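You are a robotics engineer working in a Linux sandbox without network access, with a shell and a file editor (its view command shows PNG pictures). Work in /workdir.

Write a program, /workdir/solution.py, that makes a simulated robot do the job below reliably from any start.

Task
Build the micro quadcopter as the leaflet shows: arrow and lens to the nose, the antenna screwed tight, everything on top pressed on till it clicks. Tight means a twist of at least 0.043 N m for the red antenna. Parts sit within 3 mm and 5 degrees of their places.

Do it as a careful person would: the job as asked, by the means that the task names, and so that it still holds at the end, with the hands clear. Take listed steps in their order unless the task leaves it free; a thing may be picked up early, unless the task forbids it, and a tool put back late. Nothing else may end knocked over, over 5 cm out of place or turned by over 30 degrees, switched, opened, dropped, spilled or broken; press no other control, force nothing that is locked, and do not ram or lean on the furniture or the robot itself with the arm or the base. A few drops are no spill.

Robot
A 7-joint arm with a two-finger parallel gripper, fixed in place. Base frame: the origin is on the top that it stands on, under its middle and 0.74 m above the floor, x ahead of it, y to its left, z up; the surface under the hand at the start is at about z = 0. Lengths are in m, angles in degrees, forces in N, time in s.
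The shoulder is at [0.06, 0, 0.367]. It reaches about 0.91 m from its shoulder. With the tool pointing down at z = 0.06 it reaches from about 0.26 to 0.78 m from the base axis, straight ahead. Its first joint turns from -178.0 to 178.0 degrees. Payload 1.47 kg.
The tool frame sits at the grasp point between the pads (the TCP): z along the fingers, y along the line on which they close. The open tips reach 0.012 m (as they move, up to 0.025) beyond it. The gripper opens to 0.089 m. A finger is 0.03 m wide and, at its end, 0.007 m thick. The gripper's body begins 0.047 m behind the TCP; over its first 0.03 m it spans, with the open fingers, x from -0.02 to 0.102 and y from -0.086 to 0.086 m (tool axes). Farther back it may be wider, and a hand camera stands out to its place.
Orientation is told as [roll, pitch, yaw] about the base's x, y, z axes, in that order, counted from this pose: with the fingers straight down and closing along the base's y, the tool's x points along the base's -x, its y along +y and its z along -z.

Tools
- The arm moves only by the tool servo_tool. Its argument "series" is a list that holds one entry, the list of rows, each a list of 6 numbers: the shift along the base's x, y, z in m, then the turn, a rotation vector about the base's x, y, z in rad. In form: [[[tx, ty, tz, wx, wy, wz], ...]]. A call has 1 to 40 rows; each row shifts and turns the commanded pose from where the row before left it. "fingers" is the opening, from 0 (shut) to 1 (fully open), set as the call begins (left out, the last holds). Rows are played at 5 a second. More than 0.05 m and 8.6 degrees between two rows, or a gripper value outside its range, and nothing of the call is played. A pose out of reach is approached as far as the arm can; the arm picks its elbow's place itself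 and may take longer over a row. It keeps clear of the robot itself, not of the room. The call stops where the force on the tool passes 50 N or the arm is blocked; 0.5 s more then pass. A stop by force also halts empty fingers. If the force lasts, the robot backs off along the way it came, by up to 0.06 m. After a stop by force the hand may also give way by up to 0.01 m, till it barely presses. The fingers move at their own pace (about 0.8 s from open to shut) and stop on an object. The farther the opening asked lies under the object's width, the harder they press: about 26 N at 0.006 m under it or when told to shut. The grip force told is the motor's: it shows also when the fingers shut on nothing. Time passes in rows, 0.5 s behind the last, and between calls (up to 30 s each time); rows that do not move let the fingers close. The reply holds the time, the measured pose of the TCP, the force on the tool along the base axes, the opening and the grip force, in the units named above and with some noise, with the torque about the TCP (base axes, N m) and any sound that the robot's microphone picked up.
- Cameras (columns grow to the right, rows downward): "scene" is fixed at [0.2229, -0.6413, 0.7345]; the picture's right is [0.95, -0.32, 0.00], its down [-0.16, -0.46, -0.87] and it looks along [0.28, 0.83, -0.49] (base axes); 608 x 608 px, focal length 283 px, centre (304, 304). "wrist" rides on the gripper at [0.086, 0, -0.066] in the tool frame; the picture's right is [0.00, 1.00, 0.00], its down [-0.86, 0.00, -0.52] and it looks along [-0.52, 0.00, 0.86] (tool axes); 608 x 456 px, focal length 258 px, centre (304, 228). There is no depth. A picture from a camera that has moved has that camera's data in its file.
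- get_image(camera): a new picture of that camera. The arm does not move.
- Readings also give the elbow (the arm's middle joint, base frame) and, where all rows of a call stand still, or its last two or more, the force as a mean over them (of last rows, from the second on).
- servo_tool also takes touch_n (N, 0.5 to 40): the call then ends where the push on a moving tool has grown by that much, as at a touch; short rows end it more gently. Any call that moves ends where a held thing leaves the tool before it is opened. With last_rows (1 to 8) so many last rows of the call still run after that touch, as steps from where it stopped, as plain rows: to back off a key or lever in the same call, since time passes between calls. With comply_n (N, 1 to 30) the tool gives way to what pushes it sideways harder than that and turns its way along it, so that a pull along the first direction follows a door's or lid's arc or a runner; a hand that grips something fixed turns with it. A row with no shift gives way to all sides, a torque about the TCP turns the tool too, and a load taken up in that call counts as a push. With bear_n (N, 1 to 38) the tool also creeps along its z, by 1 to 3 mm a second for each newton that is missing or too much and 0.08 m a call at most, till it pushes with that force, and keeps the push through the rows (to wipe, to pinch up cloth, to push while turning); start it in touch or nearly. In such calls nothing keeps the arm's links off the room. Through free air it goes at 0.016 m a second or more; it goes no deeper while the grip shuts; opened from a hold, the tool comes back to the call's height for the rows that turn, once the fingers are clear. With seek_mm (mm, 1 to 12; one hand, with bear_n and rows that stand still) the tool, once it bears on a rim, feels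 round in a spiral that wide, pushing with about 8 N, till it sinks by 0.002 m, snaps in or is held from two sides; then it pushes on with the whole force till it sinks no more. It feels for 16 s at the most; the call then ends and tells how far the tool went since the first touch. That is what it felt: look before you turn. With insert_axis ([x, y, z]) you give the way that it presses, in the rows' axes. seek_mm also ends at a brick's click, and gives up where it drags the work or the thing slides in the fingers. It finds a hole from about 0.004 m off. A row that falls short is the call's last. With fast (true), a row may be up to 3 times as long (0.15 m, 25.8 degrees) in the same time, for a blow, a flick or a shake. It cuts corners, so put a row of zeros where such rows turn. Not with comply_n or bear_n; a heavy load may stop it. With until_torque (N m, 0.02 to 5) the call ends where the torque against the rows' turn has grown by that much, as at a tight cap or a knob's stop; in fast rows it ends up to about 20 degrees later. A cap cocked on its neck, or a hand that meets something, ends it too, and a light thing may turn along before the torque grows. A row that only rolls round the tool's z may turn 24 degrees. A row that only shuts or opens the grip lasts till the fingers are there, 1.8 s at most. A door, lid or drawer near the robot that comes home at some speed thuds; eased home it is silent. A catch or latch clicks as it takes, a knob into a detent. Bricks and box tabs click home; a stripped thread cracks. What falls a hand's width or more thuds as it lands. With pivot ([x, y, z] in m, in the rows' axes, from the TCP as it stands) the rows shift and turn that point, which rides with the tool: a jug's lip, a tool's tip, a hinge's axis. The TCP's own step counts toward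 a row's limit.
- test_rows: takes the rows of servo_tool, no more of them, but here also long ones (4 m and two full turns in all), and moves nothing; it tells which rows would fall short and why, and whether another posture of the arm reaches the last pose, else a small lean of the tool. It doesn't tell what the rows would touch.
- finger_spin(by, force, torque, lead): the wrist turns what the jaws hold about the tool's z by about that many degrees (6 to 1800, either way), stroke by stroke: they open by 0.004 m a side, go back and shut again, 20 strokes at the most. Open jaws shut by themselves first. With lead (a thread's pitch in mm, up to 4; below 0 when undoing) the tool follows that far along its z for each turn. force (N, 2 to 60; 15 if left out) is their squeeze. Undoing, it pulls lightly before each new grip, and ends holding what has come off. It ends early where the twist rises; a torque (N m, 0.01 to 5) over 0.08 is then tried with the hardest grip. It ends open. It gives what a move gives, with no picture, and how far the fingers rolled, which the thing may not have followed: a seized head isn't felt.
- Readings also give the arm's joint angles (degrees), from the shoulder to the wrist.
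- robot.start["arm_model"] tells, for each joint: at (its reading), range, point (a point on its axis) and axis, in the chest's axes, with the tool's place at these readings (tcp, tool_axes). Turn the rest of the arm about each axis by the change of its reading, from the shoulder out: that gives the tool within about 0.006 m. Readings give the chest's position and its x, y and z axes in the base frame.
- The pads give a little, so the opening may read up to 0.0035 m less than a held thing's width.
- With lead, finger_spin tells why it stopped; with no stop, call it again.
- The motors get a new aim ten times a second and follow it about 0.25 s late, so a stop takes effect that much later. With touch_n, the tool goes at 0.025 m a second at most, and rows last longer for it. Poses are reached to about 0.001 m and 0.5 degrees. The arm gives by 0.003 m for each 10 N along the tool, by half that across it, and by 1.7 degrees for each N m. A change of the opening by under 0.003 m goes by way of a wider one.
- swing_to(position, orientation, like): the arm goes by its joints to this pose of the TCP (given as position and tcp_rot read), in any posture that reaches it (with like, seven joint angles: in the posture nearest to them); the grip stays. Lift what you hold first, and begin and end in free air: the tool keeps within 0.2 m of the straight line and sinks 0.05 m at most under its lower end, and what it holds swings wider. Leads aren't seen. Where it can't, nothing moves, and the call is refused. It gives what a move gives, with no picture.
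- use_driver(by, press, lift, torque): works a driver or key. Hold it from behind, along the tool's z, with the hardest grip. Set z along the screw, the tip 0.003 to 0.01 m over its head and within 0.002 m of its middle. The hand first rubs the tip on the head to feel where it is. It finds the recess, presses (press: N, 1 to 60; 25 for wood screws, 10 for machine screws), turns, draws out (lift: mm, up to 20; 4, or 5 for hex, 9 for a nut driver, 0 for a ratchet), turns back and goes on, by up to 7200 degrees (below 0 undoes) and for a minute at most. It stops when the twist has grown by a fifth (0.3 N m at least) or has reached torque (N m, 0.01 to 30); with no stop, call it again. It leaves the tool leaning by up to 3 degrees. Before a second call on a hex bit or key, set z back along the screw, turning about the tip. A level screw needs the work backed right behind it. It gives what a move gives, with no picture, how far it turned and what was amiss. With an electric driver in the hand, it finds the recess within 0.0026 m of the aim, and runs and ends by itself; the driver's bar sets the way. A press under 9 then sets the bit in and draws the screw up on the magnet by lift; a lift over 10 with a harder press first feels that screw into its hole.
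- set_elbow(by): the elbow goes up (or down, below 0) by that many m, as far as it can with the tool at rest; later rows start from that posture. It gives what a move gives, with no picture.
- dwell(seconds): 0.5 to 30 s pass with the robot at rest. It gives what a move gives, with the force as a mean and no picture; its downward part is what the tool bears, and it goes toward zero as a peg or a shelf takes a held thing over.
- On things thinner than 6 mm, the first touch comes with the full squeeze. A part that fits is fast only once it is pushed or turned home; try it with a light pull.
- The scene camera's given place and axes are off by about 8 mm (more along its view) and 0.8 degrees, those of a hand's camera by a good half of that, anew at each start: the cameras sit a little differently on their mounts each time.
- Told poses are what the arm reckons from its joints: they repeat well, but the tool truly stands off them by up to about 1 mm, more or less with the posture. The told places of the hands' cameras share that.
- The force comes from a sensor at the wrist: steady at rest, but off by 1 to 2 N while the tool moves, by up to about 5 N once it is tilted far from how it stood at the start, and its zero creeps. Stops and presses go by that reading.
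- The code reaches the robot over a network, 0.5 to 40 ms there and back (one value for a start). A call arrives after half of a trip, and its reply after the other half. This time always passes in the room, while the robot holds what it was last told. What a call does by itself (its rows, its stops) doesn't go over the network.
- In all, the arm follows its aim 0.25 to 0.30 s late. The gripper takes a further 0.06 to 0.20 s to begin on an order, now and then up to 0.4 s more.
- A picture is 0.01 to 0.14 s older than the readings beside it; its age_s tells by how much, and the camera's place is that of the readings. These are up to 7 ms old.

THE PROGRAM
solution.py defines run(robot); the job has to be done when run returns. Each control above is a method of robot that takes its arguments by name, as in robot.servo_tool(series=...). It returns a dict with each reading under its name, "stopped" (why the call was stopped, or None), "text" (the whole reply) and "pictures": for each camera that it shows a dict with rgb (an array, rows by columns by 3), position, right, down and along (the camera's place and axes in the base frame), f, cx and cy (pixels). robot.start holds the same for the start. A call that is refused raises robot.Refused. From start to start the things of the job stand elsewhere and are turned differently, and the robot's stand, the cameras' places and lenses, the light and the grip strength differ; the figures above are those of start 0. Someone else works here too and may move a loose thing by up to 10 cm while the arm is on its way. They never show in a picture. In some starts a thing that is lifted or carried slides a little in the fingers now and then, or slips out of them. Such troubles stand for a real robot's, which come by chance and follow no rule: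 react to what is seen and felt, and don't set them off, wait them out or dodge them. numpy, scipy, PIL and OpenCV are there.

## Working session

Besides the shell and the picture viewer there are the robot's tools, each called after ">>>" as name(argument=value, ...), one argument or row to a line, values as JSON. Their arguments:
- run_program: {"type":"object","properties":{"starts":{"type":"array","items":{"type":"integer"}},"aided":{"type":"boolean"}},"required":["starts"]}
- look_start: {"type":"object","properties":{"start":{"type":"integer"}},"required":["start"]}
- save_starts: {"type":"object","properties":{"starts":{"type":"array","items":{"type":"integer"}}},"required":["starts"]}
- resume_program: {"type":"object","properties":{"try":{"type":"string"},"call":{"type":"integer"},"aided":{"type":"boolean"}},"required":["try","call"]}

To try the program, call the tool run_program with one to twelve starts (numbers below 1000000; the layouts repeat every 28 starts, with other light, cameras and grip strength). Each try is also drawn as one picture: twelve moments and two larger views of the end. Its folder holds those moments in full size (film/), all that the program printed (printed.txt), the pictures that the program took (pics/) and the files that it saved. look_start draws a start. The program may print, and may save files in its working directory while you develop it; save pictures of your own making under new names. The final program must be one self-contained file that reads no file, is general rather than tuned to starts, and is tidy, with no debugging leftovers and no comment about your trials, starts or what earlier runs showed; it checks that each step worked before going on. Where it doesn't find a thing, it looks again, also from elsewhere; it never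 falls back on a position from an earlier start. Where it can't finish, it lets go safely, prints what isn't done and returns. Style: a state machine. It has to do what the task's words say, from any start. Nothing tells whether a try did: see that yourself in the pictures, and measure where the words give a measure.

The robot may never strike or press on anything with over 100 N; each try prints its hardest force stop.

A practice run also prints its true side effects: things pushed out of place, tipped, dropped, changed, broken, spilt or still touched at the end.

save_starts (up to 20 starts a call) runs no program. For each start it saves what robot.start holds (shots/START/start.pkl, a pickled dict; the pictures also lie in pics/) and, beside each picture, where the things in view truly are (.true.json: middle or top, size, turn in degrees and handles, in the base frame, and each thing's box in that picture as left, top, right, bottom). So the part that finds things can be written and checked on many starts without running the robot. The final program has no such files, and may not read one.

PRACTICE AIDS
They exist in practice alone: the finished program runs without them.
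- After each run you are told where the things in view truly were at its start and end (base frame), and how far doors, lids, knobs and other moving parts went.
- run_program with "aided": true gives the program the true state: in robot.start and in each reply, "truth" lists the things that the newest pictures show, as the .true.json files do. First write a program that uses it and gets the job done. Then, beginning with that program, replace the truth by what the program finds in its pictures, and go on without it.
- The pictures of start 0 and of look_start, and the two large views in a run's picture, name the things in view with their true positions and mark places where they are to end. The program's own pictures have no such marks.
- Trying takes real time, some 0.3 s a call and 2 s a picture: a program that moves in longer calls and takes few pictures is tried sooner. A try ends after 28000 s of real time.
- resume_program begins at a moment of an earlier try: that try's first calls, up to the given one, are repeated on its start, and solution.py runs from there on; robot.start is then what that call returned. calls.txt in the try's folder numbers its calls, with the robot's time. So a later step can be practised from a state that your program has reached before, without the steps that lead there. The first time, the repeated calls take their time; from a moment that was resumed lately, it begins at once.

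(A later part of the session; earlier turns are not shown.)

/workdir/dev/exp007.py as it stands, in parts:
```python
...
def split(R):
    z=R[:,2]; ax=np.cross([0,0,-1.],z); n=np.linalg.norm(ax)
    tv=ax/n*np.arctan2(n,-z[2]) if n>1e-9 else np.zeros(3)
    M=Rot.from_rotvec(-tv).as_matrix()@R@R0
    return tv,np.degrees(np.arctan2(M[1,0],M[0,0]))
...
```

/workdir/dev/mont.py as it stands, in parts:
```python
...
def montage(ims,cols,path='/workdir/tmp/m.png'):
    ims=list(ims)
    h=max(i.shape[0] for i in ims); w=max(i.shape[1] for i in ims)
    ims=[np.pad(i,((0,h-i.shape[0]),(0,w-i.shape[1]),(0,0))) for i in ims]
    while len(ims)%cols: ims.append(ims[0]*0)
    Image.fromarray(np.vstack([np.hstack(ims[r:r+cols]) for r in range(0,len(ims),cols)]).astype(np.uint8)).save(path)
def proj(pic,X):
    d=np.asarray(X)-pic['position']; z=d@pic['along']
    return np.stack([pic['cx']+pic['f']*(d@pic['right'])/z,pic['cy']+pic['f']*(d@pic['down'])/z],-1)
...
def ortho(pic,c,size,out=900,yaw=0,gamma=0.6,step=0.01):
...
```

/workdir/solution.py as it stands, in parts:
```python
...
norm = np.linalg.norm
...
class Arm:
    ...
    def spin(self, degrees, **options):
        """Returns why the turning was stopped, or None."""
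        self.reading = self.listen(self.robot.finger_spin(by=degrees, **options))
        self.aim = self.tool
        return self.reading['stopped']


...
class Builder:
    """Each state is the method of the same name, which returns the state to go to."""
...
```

>>> run_program(
  starts=[158,171,181,182,183,184,185,186,187,188,189,190],
)

```text
start 158: the program ran to its end; ended at 850 s after 511 calls; force stops 0; side effects: none; picture: runs/063_start158/film.png
truly, at the start (base frame, m): green flight controller middle [0.465, 0.387, 0.025], turned 117.0 degrees; blue camera middle [0.589, 0.402, 0.028], turned 124.0 degrees; yellow cover middle [0.687, 0.407, 0.023], turned 91.0 degrees; slim purple battery middle [0.713, 0.273, 0.01], turned 38.0 degrees; red antenna middle [0.248, 0.246, 0.048], turned 43.0 degrees; white duct middle [0.236, 0.129, 0.024], turned -93.0 degrees; white duct middle [0.096, 0.399, 0.029], turned -53.0 degrees; white duct middle [0.344, 0.151, 0.029], turned -16.0 degrees; white duct middle [0.192, 0.319, 0.029], turned 112.0 degrees; orange propeller middle [0.549, 0.241, 0.025], turned 141.0 degrees; orange propeller middle [0.578, 0.327, 0.025], turned -138.0 degrees; green propeller middle [0.466, 0.106, 0.007], turned 87.0 degrees; green propeller middle [0.294, 0.284, 0.025], turned -93.0 degrees; carbon frame middle [0.375, 0.28, 0.042], turned 0.0 degrees; blue jig board middle [0.375, 0.28, 0.017], turned 0.0 degrees; quadcopter leaflet middle [0.447, 0.551, 0.133], turned 3.0 degrees
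truly, at the end (base frame, m): blue camera middle [0.376, 0.228, 0.047], turned 0.0 degrees; yellow cover middle [0.376, 0.28, 0.05], turned -180.0 degrees; slim purple battery middle [0.376, 0.28, 0.066], turned 0.0 degrees; red antenna middle [0.376, 0.327, 0.072], turned 40.0 degrees; white duct middle [0.326, 0.322, 0.048], turned -120.0 degrees; white duct middle [0.426, 0.322, 0.048], turned -120.0 degrees; white duct middle [0.426, 0.238, 0.048], turned 120.0 degrees; white duct middle [0.326, 0.238, 0.048], turned 0.0 degrees; orange propeller middle [0.426, 0.322, 0.058], turned -180.0 degrees; orange propeller middle [0.326, 0.238, 0.058], turned 180.0 degrees; green propeller middle [0.326, 0.322, 0.058], turned 0.0 degrees; green propeller middle [0.426, 0.238, 0.058], turned 0.0 degrees; carbon frame middle [0.376, 0.28, 0.042], turned 0.0 degrees; blue jig board middle [0.375, 0.28, 0.017], turned 0.0 degrees; quadcopter leaflet middle [0.447, 0.551, 0.133], turned 3.0 degrees
GRIP: the fingers missed the flight controller
INSPECT: the flight controller is not where it was seen
The quadcopter is built.

start 171: the program ran to its end; ended at 743 s after 444 calls; force stops 0; side effects: none; picture: runs/063_start171/film.png
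truly, at the start (base frame, m): green flight controller middle [0.616, 0.145, 0.025], turned 93.0 degrees; blue camera middle [0.262, 0.181, 0.01], turned -113.0 degrees; yellow cover middle [0.229, -0.024, 0.013], turned -60.0 degrees; slim purple battery middle [0.319, -0.131, 0.01], turned 146.0 degrees; red antenna middle [0.351, 0.25, 0.03], turned -150.0 degrees; white duct middle [0.693, 0.218, 0.029], turned -48.0 degrees; white duct middle [0.625, 0.314, 0.029], turned 123.0 degrees; white duct middle [0.782, 0.31, 0.026], turned -17.0 degrees; white duct middle [0.451, 0.343, 0.023], turned -73.0 degrees; orange propeller middle [0.453, 0.262, 0.025], turned -133.0 degrees; orange propeller middle [0.291, 0.113, 0.025], turned -58.0 degrees; green propeller middle [0.401, 0.105, 0.025], turned 80.0 degrees; green propeller middle [0.567, 0.073, 0.025], turned -141.0 degrees; carbon frame middle [0.499, 0.173, 0.042], turned -135.0 degrees; quadcopter leaflet middle [0.676, -0.035, 0.133], turned -136.0 degrees; blue jig board middle [0.499, 0.173, 0.017], turned -135.0 degrees
truly, at the end (base frame, m): blue camera middle [0.462, 0.209, 0.047], turned -135.0 degrees; yellow cover middle [0.499, 0.173, 0.05], turned -135.0 degrees; slim purple battery middle [0.499, 0.173, 0.066], turned -134.0 degrees; red antenna middle [0.532, 0.14, 0.072], turned 58.0 degrees; white duct middle [0.504, 0.238, 0.048], turned -15.0 degrees; white duct middle [0.564, 0.179, 0.048], turned 105.0 degrees; white duct middle [0.493, 0.108, 0.048], turned -135.0 degrees; white duct middle [0.434, 0.167, 0.048], turned 106.0 degrees; orange propeller middle [0.493, 0.108, 0.058], turned -135.0 degrees; orange propeller middle [0.504, 0.238, 0.058], turned 45.0 degrees; green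 propeller middle [0.434, 0.167, 0.058], turned 45.0 degrees; green propeller middle [0.564, 0.179, 0.058], turned -135.0 degrees; carbon frame middle [0.499, 0.173, 0.042], turned -135.0 degrees; blue jig board middle [0.499, 0.173, 0.017], turned -135.0 degrees; quadcopter leaflet middle [0.676, -0.035, 0.133], turned -136.0 degrees
The quadcopter is built.

start 181: the program ran to its end; ended at 739 s after 442 calls; force stops 0; side effects: none; picture: runs/063_start181/film.png
truly, at the start (base frame, m): green flight controller middle [0.608, 0.041, 0.007], turned -69.0 degrees; blue camera middle [0.441, 0.059, 0.01], turned -114.0 degrees; yellow cover middle [0.72, 0.168, 0.031], turned -136.0 degrees; slim purple battery middle [0.501, 0.077, 0.021], turned -38.0 degrees; red antenna middle [0.253, 0.101, 0.048], turned 109.0 degrees; white duct middle [0.297, 0.331, 0.029], turned 175.0 degrees; white duct middle [0.287, 0.155, 0.029], turned -3.0 degrees; white duct middle [0.292, 0.238, 0.029], turned 173.0 degrees; white duct middle [0.312, 0.039, 0.011], turned -170.0 degrees; orange propeller middle [0.79, 0.278, 0.007], turned -131.0 degrees; orange propeller middle [0.725, 0.355, 0.025], turned -97.0 degrees; green propeller middle [0.618, 0.117, 0.025], turned -17.0 degrees; green propeller middle [0.606, 0.313, 0.025], turned -81.0 degrees; carbon frame middle [0.475, 0.23, 0.042], turned 0.0 degrees; blue jig board middle [0.475, 0.23, 0.017], turned 0.0 degrees; quadcopter leaflet middle [0.402, 0.503, 0.133], turned 3.0 degrees
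truly, at the end (base frame, m): blue camera middle [0.475, 0.178, 0.047], turned 0.0 degrees; yellow cover middle [0.475, 0.229, 0.05], turned 0.0 degrees; slim purple battery middle [0.475, 0.229, 0.066], turned 0.0 degrees; red antenna middle [0.475, 0.276, 0.072], turned 116.0 degrees; white duct middle [0.525, 0.187, 0.048], turned 119.0 degrees; white duct middle [0.425, 0.272, 0.048], turned 120.0 degrees; white duct middle [0.425, 0.188, 0.048], turned 119.0 degrees; white duct middle [0.525, 0.271, 0.048], turned -120.0 degrees; orange propeller middle [0.425, 0.188, 0.058], turned 0.0 degrees; orange propeller middle [0.525, 0.271, 0.058], turned 180.0 degrees; green propeller middle [0.525, 0.187, 0.058], turned 0.0 degrees; green propeller middle [0.425, 0.272, 0.058], turned -180.0 degrees; carbon frame middle [0.475, 0.229, 0.042], turned 0.0 degrees; blue jig board middle [0.475, 0.23, 0.017], turned 0.0 degrees; quadcopter leaflet middle [0.402, 0.503, 0.133], turned 3.0 degrees
The quadcopter is built.

start 182: the program ran to its end; ended at 758 s after 471 calls; force stops 0; side effects: none; picture: runs/063_start182/film.png
truly, at the start (base frame, m): green flight controller middle [0.574, 0.311, 0.025], turned 136.0 degrees; blue camera middle [0.637, 0.362, 0.028], turned -70.0 degrees; yellow cover middle [0.781, 0.219, 0.017], turned 3.0 degrees; slim purple battery middle [0.637, 0.225, 0.028], turned -88.0 degrees; red antenna middle [0.543, 0.405, 0.048], turned -43.0 degrees; white duct middle [0.363, 0.093, 0.011], turned 169.0 degrees; white duct middle [0.31, 0.202, 0.029], turned -83.0 degrees; white duct middle [0.223, 0.38, 0.029], turned -103.0 degrees; white duct middle [0.353, 0.282, 0.029], turned -3.0 degrees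; orange propeller middle [0.661, 0.285, 0.025], turned 65.0 degrees; orange propeller middle [0.661, 0.104, 0.007], turned -139.0 degrees; green propeller middle [0.586, 0.091, 0.007], turned 160.0 degrees; green propeller middle [0.425, 0.199, 0.025], turned 9.0 degrees; carbon frame middle [0.475, 0.28, 0.042], turned 0.0 degrees; blue jig board middle [0.475, 0.28, 0.017], turned 0.0 degrees
truly, at the end (base frame, m): blue camera middle [0.475, 0.228, 0.047], turned 0.0 degrees; yellow cover middle [0.475, 0.28, 0.05], turned 180.0 degrees; slim purple battery middle [0.475, 0.28, 0.066], turned 0.0 degrees; red antenna middle [0.475, 0.327, 0.072], turned -23.0 degrees; white duct middle [0.525, 0.321, 0.048], turned 119.0 degrees; white duct middle [0.425, 0.322, 0.048], turned -122.0 degrees; white duct middle [0.525, 0.237, 0.048], turned -1.0 degrees; white duct middle [0.425, 0.238, 0.048], turned -1.0 degrees; orange propeller middle [0.525, 0.321, 0.058], turned -1.0 degrees; orange propeller middle [0.425, 0.238, 0.058], turned 180.0 degrees; green propeller middle [0.525, 0.237, 0.058], turned 180.0 degrees; green propeller middle [0.425, 0.322, 0.058], turned 0.0 degrees; carbon frame middle [0.475, 0.28, 0.042], turned 0.0 degrees; blue jig board middle [0.475, 0.28, 0.017], turned 0.0 degrees; quadcopter leaflet middle [0.493, 0.56, 0.133], turned -2.0 degrees
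The quadcopter is built.

start 183: the program ran to its end; ended at 766 s after 445 calls; force stops 0; side effects: none; picture: runs/063_start183/film.png
truly, at the start (base frame, m): green flight controller middle [0.755, 0.331, 0.025], turned 144.0 degrees; blue camera middle [0.599, 0.098, 0.028], turned -180.0 degrees; yellow cover middle [0.793, 0.138, 0.013], turned 58.0 degrees; slim purple battery middle [0.744, 0.047, 0.01], turned 162.0 degrees; red antenna middle [0.332, 0.299, 0.048], turned 156.0 degrees; white duct middle [0.235, 0.155, 0.029], turned 0.0 degrees; white duct middle [0.502, 0.076, 0.023], turned 37.0 degrees; white duct middle [0.231, 0.304, 0.029], turned -156.0 degrees; white duct middle [0.335, 0.125, 0.029], turned -46.0 degrees; orange propeller middle [0.522, 0.326, 0.025], turned -16.0 degrees; orange propeller middle [0.636, 0.045, 0.007], turned 120.0 degrees; green propeller middle [0.821, 0.32, 0.007], turned -131.0 degrees; green propeller middle [0.668, 0.215, 0.025], turned 107.0 degrees; carbon frame middle [0.475, 0.23, 0.042], turned 0.0 degrees; blue jig board middle [0.475, 0.23, 0.017], turned 0.0 degrees; quadcopter leaflet middle [0.577, 0.505, 0.133], turned -1.0 degrees
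truly, at the end (base frame, m): blue camera middle [0.475, 0.178, 0.047], turned 0.0 degrees; yellow cover middle [0.475, 0.229, 0.05], turned -180.0 degrees; slim purple battery middle [0.475, 0.229, 0.066], turned -1.0 degrees; red antenna middle [0.476, 0.276, 0.072], turned 138.0 degrees; white duct middle [0.426, 0.272, 0.048], turned 120.0 degrees; white duct middle [0.526, 0.271, 0.048], turned -1.0 degrees; white duct middle [0.425, 0.188, 0.048], turned 119.0 degrees; white duct middle [0.525, 0.187, 0.048], turned -121.0 degrees; orange propeller middle [0.526, 0.271, 0.058], turned 0.0 degrees; orange propeller middle [0.425, 0.188, 0.058], turned 180.0 degrees; green propeller middle [0.525, 0.187, 0.058], turned 180.0 degrees; green propeller middle [0.426, 0.272, 0.058], turned 0.0 degrees; carbon frame middle [0.475, 0.229, 0.042], turned 0.0 degrees; blue jig board middle [0.475, 0.23, 0.017], turned 0.0 degrees; quadcopter leaflet middle [0.577, 0.505, 0.133], turned -1.0 degrees
The quadcopter is built.

start 184: the program ran to its end; ended at 785 s after 458 calls; force stops 0; side effects: none; picture: runs/063_start184/film.png
truly, at the start (base frame, m): green flight controller middle [0.523, 0.287, 0.025], turned -136.0 degrees; blue camera middle [0.777, 0.264, 0.01], turned 137.0 degrees; yellow cover middle [0.595, 0.24, 0.031], turned 53.0 degrees; slim purple battery middle [0.459, 0.162, 0.028], turned 135.0 degrees; red antenna middle [0.113, 0.338, 0.03], turned 79.0 degrees; white duct middle [0.185, 0.205, 0.029], turned 0.0 degrees; white duct middle [0.284, 0.155, 0.029], turned -75.0 degrees; white duct middle [0.185, 0.305, 0.029], turned 0.0 degrees; white duct middle [0.237, 0.383, 0.029], turned -171.0 degrees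; orange propeller middle [0.314, 0.255, 0.025], turned 144.0 degrees; orange propeller middle [0.634, 0.092, 0.007], turned -43.0 degrees; green propeller middle [0.768, 0.352, 0.007], turned 35.0 degrees; green propeller middle [0.688, 0.158, 0.025], turned 157.0 degrees; carbon frame middle [0.425, 0.28, 0.042], turned 0.0 degrees; blue jig board middle [0.425, 0.28, 0.017], turned 0.0 degrees; quadcopter leaflet middle [0.361, 0.555, 0.133], turned 3.0 degrees
truly, at the end (base frame, m): blue camera middle [0.425, 0.228, 0.047], turned 0.0 degrees; yellow cover middle [0.425, 0.28, 0.05], turned -180.0 degrees; slim purple battery middle [0.425, 0.28, 0.066], turned 0.0 degrees; red antenna middle [0.425, 0.327, 0.072], turned 52.0 degrees; white duct middle [0.475, 0.238, 0.048], turned 1.0 degrees; white duct middle [0.475, 0.322, 0.048], turned -120.0 degrees; white duct middle [0.375, 0.321, 0.048], turned 120.0 degrees; white duct middle [0.375, 0.237, 0.048], turned 0.0 degrees; orange propeller middle [0.475, 0.322, 0.058], turned -180.0 degrees; orange propeller middle [0.375, 0.237, 0.058], turned 0.0 degrees; green propeller middle [0.375, 0.321, 0.058], turned 0.0 degrees; green propeller middle [0.475, 0.238, 0.058], turned -180.0 degrees; carbon frame middle [0.425, 0.28, 0.042], turned 0.0 degrees; blue jig board middle [0.425, 0.28, 0.017], turned 0.0 degrees; quadcopter leaflet middle [0.361, 0.555, 0.133], turned 3.0 degrees
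The quadcopter is built.

start 185: the program ran to its end; ended at 816 s after 511 calls; force stops 0; side effects: none; picture: runs/063_start185/film.png
truly, at the start (base frame, m): green flight controller middle [0.65, 0.288, 0.025], turned -18.0 degrees; blue camera middle [0.207, 0.366, 0.028], turned 122.0 degrees; yellow cover middle [0.518, 0.114, 0.024], turned -21.0 degrees; slim purple battery middle [0.701, 0.114, 0.009], turned 117.0 degrees; red antenna middle [0.611, 0.389, 0.048], turned 140.0 degrees; white duct middle [0.425, 0.097, 0.011], turned 5.0 degrees; white duct middle [0.305, 0.317, 0.029], turned -45.0 degrees; white duct middle [0.185, 0.305, 0.029], turned 0.0 degrees; white duct middle [0.332, 0.106, 0.011], turned -118.0 degrees; orange propeller middle [0.745, 0.217, 0.007], turned 3.0 degrees; orange propeller middle [0.615, 0.119, 0.007], turned -2.0 degrees; green propeller middle [0.443, 0.382, 0.025], turned 124.0 degrees; green propeller middle [0.666, 0.396, 0.025], turned -98.0 degrees; quadcopter leaflet middle [0.367, 0.547, 0.133], turned -4.0 degrees; carbon frame middle [0.425, 0.28, 0.042], turned 0.0 degrees; blue jig board middle [0.425, 0.28, 0.017], turned 0.0 degrees
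truly, at the end (base frame, m): blue camera middle [0.425, 0.228, 0.047], turned -1.0 degrees; yellow cover middle [0.425, 0.28, 0.05], turned 0.0 degrees; slim purple battery middle [0.425, 0.28, 0.066], turned 0.0 degrees; red antenna middle [0.425, 0.327, 0.072], turned 146.0 degrees; white duct middle [0.475, 0.322, 0.048], turned -1.0 degrees; white duct middle [0.375, 0.238, 0.048], turned -120.0 degrees; white duct middle [0.375, 0.322, 0.048], turned 120.0 degrees; white duct middle [0.475, 0.238, 0.048], turned 0.0 degrees; orange propeller middle [0.375, 0.238, 0.058], turned 0.0 degrees; orange propeller middle [0.475, 0.322, 0.058], turned 180.0 degrees; green propeller middle [0.375, 0.322, 0.058], turned -180.0 degrees; green propeller middle [0.475, 0.238, 0.058], turned 180.0 degrees; carbon frame middle [0.425, 0.28, 0.042], turned 0.0 degrees; blue jig board middle [0.425, 0.28, 0.017], turned 0.0 degrees; quadcopter leaflet middle [0.367, 0.547, 0.133], turned -4.0 degrees
The quadcopter is built.

start 186: the program ran to its end; ended at 770 s after 480 calls; force stops 0; side effects: none; picture: runs/063_start186/film.png
truly, at the start (base frame, m): green flight controller middle [0.465, 0.387, 0.025], turned 117.0 degrees; blue camera middle [0.589, 0.402, 0.028], turned 124.0 degrees; yellow cover middle [0.687, 0.407, 0.023], turned 91.0 degrees; slim purple battery middle [0.713, 0.273, 0.01], turned 38.0 degrees; red antenna middle [0.248, 0.246, 0.048], turned 43.0 degrees; white duct middle [0.236, 0.129, 0.024], turned -93.0 degrees; white duct middle [0.096, 0.399, 0.029], turned -53.0 degrees; white duct middle [0.344, 0.151, 0.029], turned -16.0 degrees; white duct middle [0.192, 0.319, 0.029], turned 112.0 degrees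; orange propeller middle [0.549, 0.241, 0.025], turned 141.0 degrees; orange propeller middle [0.578, 0.327, 0.025], turned -138.0 degrees; green propeller middle [0.466, 0.106, 0.007], turned 87.0 degrees; green propeller middle [0.294, 0.284, 0.025], turned -93.0 degrees; quadcopter leaflet middle [0.447, 0.551, 0.133], turned 3.0 degrees; carbon frame middle [0.375, 0.28, 0.042], turned 0.0 degrees; blue jig board middle [0.375, 0.28, 0.017], turned 0.0 degrees
truly, at the end (base frame, m): blue camera middle [0.375, 0.229, 0.047], turned -1.0 degrees; yellow cover middle [0.375, 0.28, 0.05], turned -180.0 degrees; slim purple battery middle [0.375, 0.28, 0.066], turned 0.0 degrees; red antenna middle [0.375, 0.327, 0.072], turned 37.0 degrees; white duct middle [0.325, 0.322, 0.048], turned -120.0 degrees; white duct middle [0.425, 0.238, 0.048], turned -119.0 degrees; white duct middle [0.425, 0.322, 0.048], turned 0.0 degrees; white duct middle [0.325, 0.238, 0.048], turned -120.0 degrees; orange propeller middle [0.325, 0.238, 0.058], turned -180.0 degrees; orange propeller middle [0.425, 0.322, 0.058], turned -180.0 degrees; green propeller middle [0.325, 0.322, 0.058], turned 0.0 degrees; green propeller middle [0.425, 0.238, 0.058], turned 0.0 degrees; carbon frame middle [0.375, 0.28, 0.042], turned 0.0 degrees; blue jig board middle [0.375, 0.28, 0.017], turned 0.0 degrees; quadcopter leaflet middle [0.447, 0.551, 0.133], turned 3.0 degrees
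GRIP: the flight controller has been moved
INSPECT: the flight controller is not where it was seen
The quadcopter is built.

start 187: the program ran to its end; ended at 803 s after 504 calls; force stops 0; side effects: none; picture: runs/063_start187/film.png
truly, at the start (base frame, m): green flight controller middle [0.474, 0.129, 0.016], turned 25.0 degrees; blue camera middle [0.683, 0.103, 0.01], turned 60.0 degrees; yellow cover middle [0.741, 0.38, 0.017], turned -152.0 degrees; slim purple battery middle [0.525, 0.196, 0.028], turned 16.0 degrees; red antenna middle [0.169, 0.331, 0.048], turned 75.0 degrees; white duct middle [0.185, 0.205, 0.029], turned 0.0 degrees; white duct middle [0.272, 0.172, 0.029], turned -90.0 degrees; white duct middle [0.296, 0.328, 0.029], turned 96.0 degrees; white duct middle [0.618, 0.373, 0.029], turned -1.0 degrees; orange propeller middle [0.249, 0.251, 0.025], turned 98.0 degrees; orange propeller middle [0.534, 0.126, 0.015], turned 80.0 degrees; green propeller middle [0.556, 0.378, 0.025], turned -76.0 degrees; green propeller middle [0.375, 0.171, 0.025], turned -143.0 degrees; quadcopter leaflet middle [0.404, 0.552, 0.133], turned -2.0 degrees; carbon frame middle [0.425, 0.28, 0.042], turned 0.0 degrees
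truly, at the end (base frame, m): blue camera middle [0.425, 0.228, 0.047], turned -1.0 degrees; yellow cover middle [0.425, 0.28, 0.05], turned 180.0 degrees; slim purple battery middle [0.425, 0.28, 0.066], turned -1.0 degrees; red antenna middle [0.425, 0.327, 0.072], turned -69.0 degrees; white duct middle [0.475, 0.238, 0.048], turned 0.0 degrees; white duct middle [0.475, 0.322, 0.048], turned -120.0 degrees; white duct middle [0.375, 0.322, 0.048], turned 0.0 degrees; white duct middle [0.375, 0.238, 0.048], turned 1.0 degrees; orange propeller middle [0.475, 0.322, 0.058], turned 0.0 degrees; orange propeller middle [0.375, 0.238, 0.058], turned -3.0 degrees; green propeller middle [0.475, 0.238, 0.058], turned 180.0 degrees; green propeller middle [0.375, 0.322, 0.058], turned -180.0 degrees; carbon frame middle [0.425, 0.28, 0.042], turned 0.0 degrees; blue jig board middle [0.425, 0.28, 0.017], turned 0.0 degrees; quadcopter leaflet middle [0.404, 0.552, 0.133], turned -2.0 degrees
SEAT: the flight controller cannot go to its seat as it is held
The quadcopter is built.

start 188: the program ran to its end; ended at 805 s after 487 calls; force stops 0; side effects: none; picture: runs/063_start188/film.png
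truly, at the start (base frame, m): green flight controller middle [0.632, 0.131, 0.017], turned -128.0 degrees; blue camera middle [0.649, 0.354, 0.028], turned -108.0 degrees; yellow cover middle [0.509, 0.211, 0.031], turned -95.0 degrees; slim purple battery middle [0.495, 0.118, 0.01], turned 110.0 degrees; red antenna middle [0.166, 0.174, 0.048], turned 26.0 degrees; white duct middle [0.225, 0.111, 0.011], turned -8.0 degrees; white duct middle [0.342, 0.122, 0.022], turned -109.0 degrees; white duct middle [0.192, 0.308, 0.029], turned -131.0 degrees; white duct middle [0.491, 0.282, 0.029], turned -176.0 degrees; orange propeller middle [0.596, 0.23, 0.025], turned 94.0 degrees; orange propeller middle [0.41, 0.109, 0.007], turned 55.0 degrees; green propeller middle [0.672, 0.23, 0.006], turned -90.0 degrees; green propeller middle [0.726, 0.358, 0.007], turned 138.0 degrees; carbon frame middle [0.375, 0.28, 0.042], turned 0.0 degrees; blue jig board middle [0.375, 0.28, 0.017], turned 0.0 degrees
truly, at the end (base frame, m): blue camera middle [0.375, 0.228, 0.047], turned 0.0 degrees; yellow cover middle [0.375, 0.28, 0.05], turned 0.0 degrees; slim purple battery middle [0.375, 0.28, 0.066], turned 0.0 degrees; red antenna middle [0.375, 0.327, 0.072], turned -45.0 degrees; white duct middle [0.425, 0.238, 0.048], turned 1.0 degrees; white duct middle [0.425, 0.322, 0.048], turned -120.0 degrees; white duct middle [0.325, 0.322, 0.048], turned 120.0 degrees; white duct middle [0.325, 0.238, 0.048], turned 0.0 degrees; orange propeller middle [0.425, 0.322, 0.058], turned 0.0 degrees; orange propeller middle [0.325, 0.238, 0.058], turned 0.0 degrees; green propeller middle [0.425, 0.238, 0.058], turned 0.0 degrees; green propeller middle [0.325, 0.322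, 0.058], turned 0.0 degrees; carbon frame middle [0.375, 0.28, 0.042], turned 0.0 degrees; blue jig board middle [0.375, 0.28, 0.017], turned 0.0 degrees; quadcopter leaflet middle [0.373, 0.56, 0.133], turned 2.0 degrees
The quadcopter is built.

start 189: the program ran to its end; ended at 842 s after 505 calls; force stops 0; side effects: none; picture: runs/063_start189/film.png
truly, at the start (base frame, m): green flight controller middle [0.585, 0.216, 0.025], turned 88.0 degrees; blue camera middle [0.828, 0.128, 0.01], turned 105.0 degrees; yellow cover middle [0.628, 0.105, 0.013], turned 166.0 degrees; slim purple battery middle [0.519, 0.377, 0.028], turned 70.0 degrees; red antenna middle [0.315, 0.387, 0.048], turned 129.0 degrees; white duct middle [0.521, 0.129, 0.024], turned 176.0 degrees; white duct middle [0.299, 0.102, 0.011], turned 171.0 degrees; white duct middle [0.175, 0.375, 0.025], turned 144.0 degrees; white duct middle [0.335, 0.305, 0.029], turned 0.0 degrees; orange propeller middle [0.786, 0.35, 0.007], turned 104.0 degrees; orange propeller middle [0.739, 0.415, 0.025], turned -105.0 degrees; green propeller middle [0.706, 0.226, 0.025], turned 58.0 degrees; green propeller middle [0.461, 0.173, 0.025], turned -81.0 degrees; carbon frame middle [0.475, 0.28, 0.042], turned 0.0 degrees; blue jig board middle [0.475, 0.28, 0.017], turned 0.0 degrees; quadcopter leaflet middle [0.458, 0.542, 0.133], turned 0.0 degrees
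truly, at the end (base frame, m): blue camera middle [0.475, 0.228, 0.047], turned -1.0 degrees; yellow cover middle [0.475, 0.28, 0.05], turned 180.0 degrees; slim purple battery middle [0.475, 0.28, 0.066], turned -1.0 degrees; red antenna middle [0.475, 0.327, 0.072], turned 9.0 degrees; white duct middle [0.425, 0.322, 0.048], turned 119.0 degrees; white duct middle [0.525, 0.322, 0.048], turned 119.0 degrees; white duct middle [0.525, 0.238, 0.048], turned -120.0 degrees; white duct middle [0.425, 0.238, 0.048], turned 0.0 degrees; orange propeller middle [0.425, 0.238, 0.058], turned 180.0 degrees; orange propeller middle [0.525, 0.322, 0.058], turned 0.0 degrees; green propeller middle [0.425, 0.322, 0.058], turned 0.0 degrees; green propeller middle [0.525, 0.238, 0.058], turned 180.0 degrees; carbon frame middle [0.475, 0.28, 0.042], turned 0.0 degrees; quadcopter leaflet middle [0.458, 0.542, 0.133], turned 0.0 degrees; blue jig board middle [0.475, 0.28, 0.017], turned 0.0 degrees
GRIP: the orange propeller is not in the fingers as it should be
The quadcopter is built.

start 190: the program ran to its end; ended at 711 s after 418 calls; force stops 0; side effects: none; picture: runs/063_start190/film.png
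truly, at the start (base frame, m): green flight controller middle [0.397, 0.135, 0.025], turned -118.0 degrees; blue camera middle [0.681, 0.116, 0.028], turned -69.0 degrees; yellow cover middle [0.737, 0.057, 0.013], turned -15.0 degrees; slim purple battery middle [0.447, 0.34, 0.028], turned -47.0 degrees; red antenna middle [0.344, 0.109, 0.048], turned -88.0 degrees; white duct middle [0.282, 0.051, 0.011], turned -87.0 degrees; white duct middle [0.421, 0.056, 0.011], turned -110.0 degrees; white duct middle [0.196, 0.357, 0.029], turned 115.0 degrees; white duct middle [0.528, 0.118, 0.029], turned 95.0 degrees; orange propeller middle [0.642, 0.057, 0.007], turned -97.0 degrees; orange propeller middle [0.691, 0.242, 0.025], turned -50.0 degrees; green propeller middle [0.58, 0.056, 0.007], turned 2.0 degrees; green propeller middle [0.719, 0.337, 0.025], turned -87.0 degrees; quadcopter leaflet middle [0.464, 0.49, 0.133], turned 1.0 degrees; landing pad middle [-0.02, 0.266, 0.001], its own corners [[-0.187, 0.109, 0.001], [0.14, 0.105, 0.001], [0.139, 0.435, 0.001], [-0.043, 0.325, 0.001]], 88% lying open; carbon frame middle [0.475, 0.23, 0.042], turned 0.0 degrees
truly, at the end (base frame, m): blue camera middle [0.475, 0.178, 0.047], turned 0.0 degrees; yellow cover middle [0.475, 0.23, 0.05], turned 0.0 degrees; slim purple battery middle [0.475, 0.23, 0.066], turned 0.0 degrees; red antenna middle [0.475, 0.277, 0.072], turned -85.0 degrees; white duct middle [0.525, 0.272, 0.048], turned -120.0 degrees; white duct middle [0.525, 0.188, 0.048], turned 0.0 degrees; white duct middle [0.425, 0.188, 0.048], turned 0.0 degrees; white duct middle [0.425, 0.272, 0.048], turned -120.0 degrees; orange propeller middle [0.425, 0.188, 0.058], turned -180.0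 degrees; orange propeller middle [0.525, 0.272, 0.058], turned 0.0 degrees; green propeller middle [0.525, 0.188, 0.058], turned 0.0 degrees; green propeller middle [0.425, 0.272, 0.058], turned 0.0 degrees; carbon frame middle [0.475, 0.23, 0.042], turned 0.0 degrees; blue jig board middle [0.475, 0.23, 0.017], turned 0.0 degrees; quadcopter leaflet middle [0.464, 0.49, 0.133], turned 1.0 degrees
The quadcopter is built.
```

```bash
cd /workdir && export OMP_NUM_THREADS=1 OPENBLAS_NUM_THREADS=1 && cmp solution.py runs/063_start190/solution.py && python - <<'E'
import glob,json,sys
sys.path.insert(0,'dev')
from mont import *
F={158:(.375,.28,0),171:(.499,.173,-135),181:(.475,.23,0),182:(.475,.28,0),183:(.475,.23,0),184:(.425,.28,0),185:(.425,.28,0),186:(.375,.28,0),187:(.425,.28,0),188:(.375,.28,0),189:(.475,.28,0),190:(.475,.23,0)}
def load(f):
    j={k:np.array(v) for k,v in json.load(open(f[:-4]+'.json')).items()}; j['rgb']=np.array(Image.open(f).convert('RGB')); return j
A,B=[],[]
for run,(x,y,yw) in F.items():
    fs=sorted(glob.glob(f'runs/063_start{run}/pics/*_wrist.png'))
    best=None
    for f in fs[10:60]:
        p=load(f)
        if np.linalg.norm(p['position'][:2]-(x,y))>.14 or not .14<p['position'][2]<.26: continue
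        uv=proj(p,np.array([x,y,.05]))
        if not(100<uv[0]<500 and 60<uv[1]<330): continue
        im=ortho(p,(x,y,.046),.032,32,yaw=yw,gamma=1,step=1).astype(float)
        g=((im[...,1]>im[...,0]*1.2)&(im[...,1]>im[...,2]*1.05)).mean()
        if g>.12: best=p
    a=ortho(best,(x,y,.048),.13,212,yaw=yw,step=1) if best else np.zeros((212,212,3),np.uint8)
    b=ortho(load(fs[-1]),(x,y,.055),.18,212,yaw=yw,step=1)
    for im in(a,b): cv2.putText(im,str(run),(3,14),0,.5,(255,255,0))
    A.append(a);B.append(b)
    print(run,[l.split()[1] for l in open(f'runs/063_start{run}/calls.txt') if 'finger_spin' in l])
montage(A+B,6)
E
```

```text
158 ['403.0', '452.1', '465.9', '477.9']
171 ['292.4', '341.5', '365.9', '378.2']
181 ['322.5', '371.7', '386.2', '398.4']
182 ['314.6', '363.9', '377.8', '389.9']
183 ['310.2', '360.1', '374.1', '386.2']
184 ['324.4', '373.2', '387.3', '399.3']
185 ['323.8', '373.1', '386.7', '398.8']
186 ['369.8', '418.5', '432.7', '444.6']
187 ['374.2', '423.6', '448.2', '460.4']
188 ['325.2', '374.2', '398.1', '410.5']
189 ['362.9', '412.3', '437.1', '449.3']
190 ['290.4', '339.0', '352.8', '364.8']
```

View /workdir/tmp/m.png

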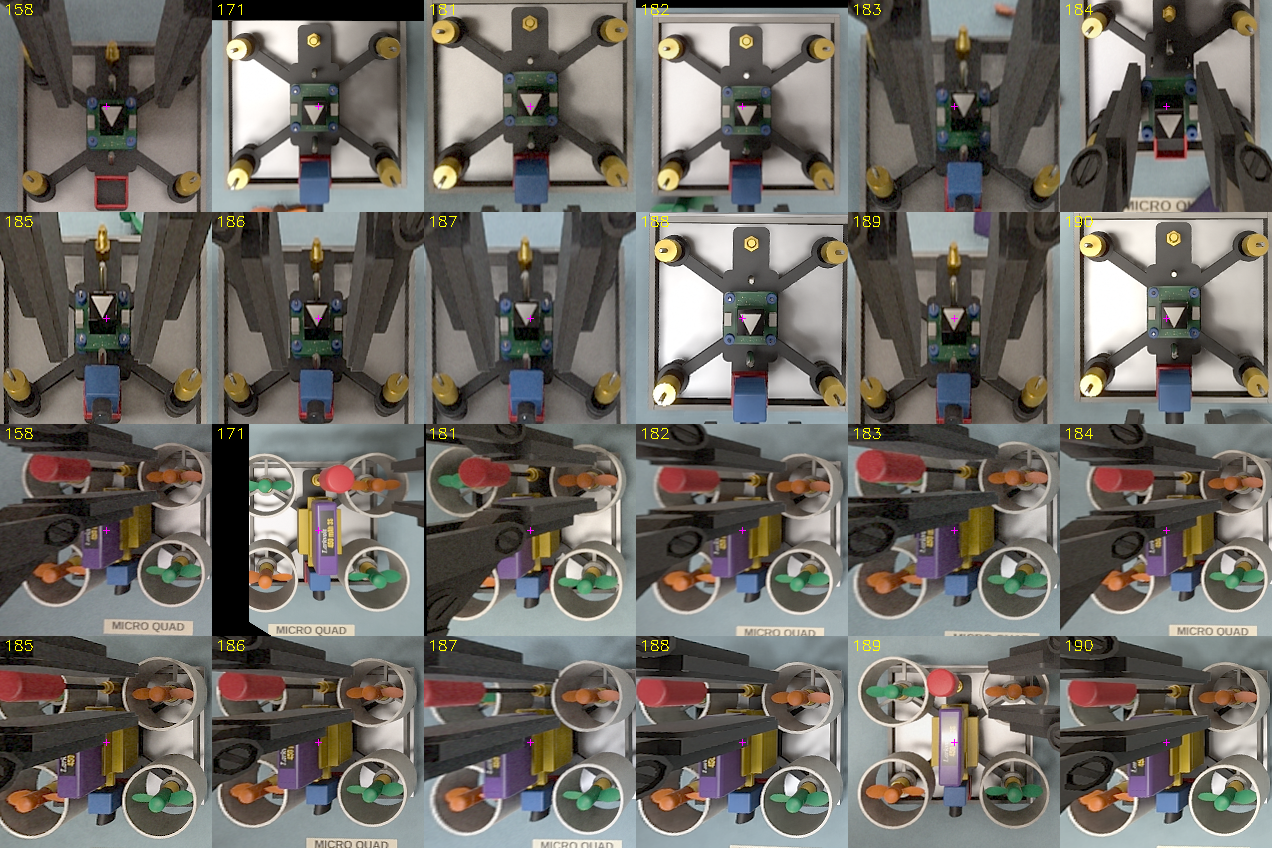

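```bash
cd /workdir && cp tmp/prog_063.py solution.py && cat >> solution.py <<'E'


MOST_TRIES = 5


def run(robot):
    builder = Builder(robot)
    builder.steps = builder.steps[:1]
    builder.run()
E
python -c "import solution"
```

```text
(no output)
```

>>> resume_program(
  try="062_start171",
  call=52,
)

```text
start 171: the program ran to its end; ended at 258 s after 105 calls; force stops 0; side effects: none; picture: runs/064_start171/film.png
truly, at the start (base frame, m): green flight controller middle [0.616, 0.145, 0.025], turned 93.0 degrees; blue camera middle [0.262, 0.181, 0.01], turned -113.0 degrees; yellow cover middle [0.229, -0.024, 0.013], turned -60.0 degrees; slim purple battery middle [0.319, -0.131, 0.01], turned 146.0 degrees; red antenna middle [0.351, 0.25, 0.03], turned -150.0 degrees; white duct middle [0.693, 0.218, 0.029], turned -48.0 degrees; white duct middle [0.625, 0.314, 0.029], turned 123.0 degrees; white duct middle [0.782, 0.31, 0.026], turned -17.0 degrees; white duct middle [0.451, 0.343, 0.023], turned -73.0 degrees; orange propeller middle [0.453, 0.262, 0.025], turned -133.0 degrees; orange propeller middle [0.291, 0.113, 0.025], turned -58.0 degrees; green propeller middle [0.401, 0.105, 0.025], turned 80.0 degrees; green propeller middle [0.567, 0.073, 0.025], turned -141.0 degrees; carbon frame middle [0.499, 0.173, 0.042], turned -135.0 degrees; quadcopter leaflet middle [0.676, -0.035, 0.133], turned -136.0 degrees; blue jig board middle [0.499, 0.173, 0.017], turned -135.0 degrees
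truly, at the end (base frame, m): green flight controller middle [0.502, 0.18, 0.048], turned -117.0 degrees; blue camera middle [0.262, 0.181, 0.01], turned -113.0 degrees; yellow cover middle [0.229, -0.024, 0.013], turned -60.0 degrees; slim purple battery middle [0.319, -0.131, 0.01], turned 146.0 degrees; red antenna middle [0.351, 0.25, 0.03], turned -150.0 degrees; white duct middle [0.693, 0.218, 0.029], turned -48.0 degrees; white duct middle [0.625, 0.314, 0.029], turned 123.0 degrees; white duct middle [0.782, 0.31, 0.026], turned -17.0 degrees; white duct middle [0.451, 0.343, 0.023], turned -73.0 degrees; orange propeller middle [0.453, 0.262, 0.025], turned -133.0 degrees; orange propeller middle [0.291, 0.113, 0.025], turned -58.0 degrees; green propeller middle [0.401, 0.105, 0.025], turned 80.0 degrees; green propeller middle [0.567, 0.073, 0.025], turned -141.0 degrees; carbon frame middle [0.498, 0.173, 0.042], turned -135.0 degrees; blue jig board middle [0.499, 0.173, 0.017], turned -135.0 degrees; quadcopter leaflet middle [0.676, -0.035, 0.133], turned -136.0 degrees
SET_DOWN: no clear way
SET_DOWN: no clear way
SET_DOWN: the flight controller slipped out of the fingers
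Not done: flight controller.
```

```bash
cd /workdir && cp tmp/prog_063.py solution.py && cmp solution.py runs/063_start190/solution.py && echo restored && ls -d runs/064* && wc -l runs/064*/calls.txt
```

```text
restored
runs/064_start171
157 runs/064_start171/calls.txt
```

```bash
cd /workdir && cmp solution.py runs/063_start190/solution.py && echo identical && python3 -m py_compile solution.py && echo compiles
```

```text
identical
compiles
```

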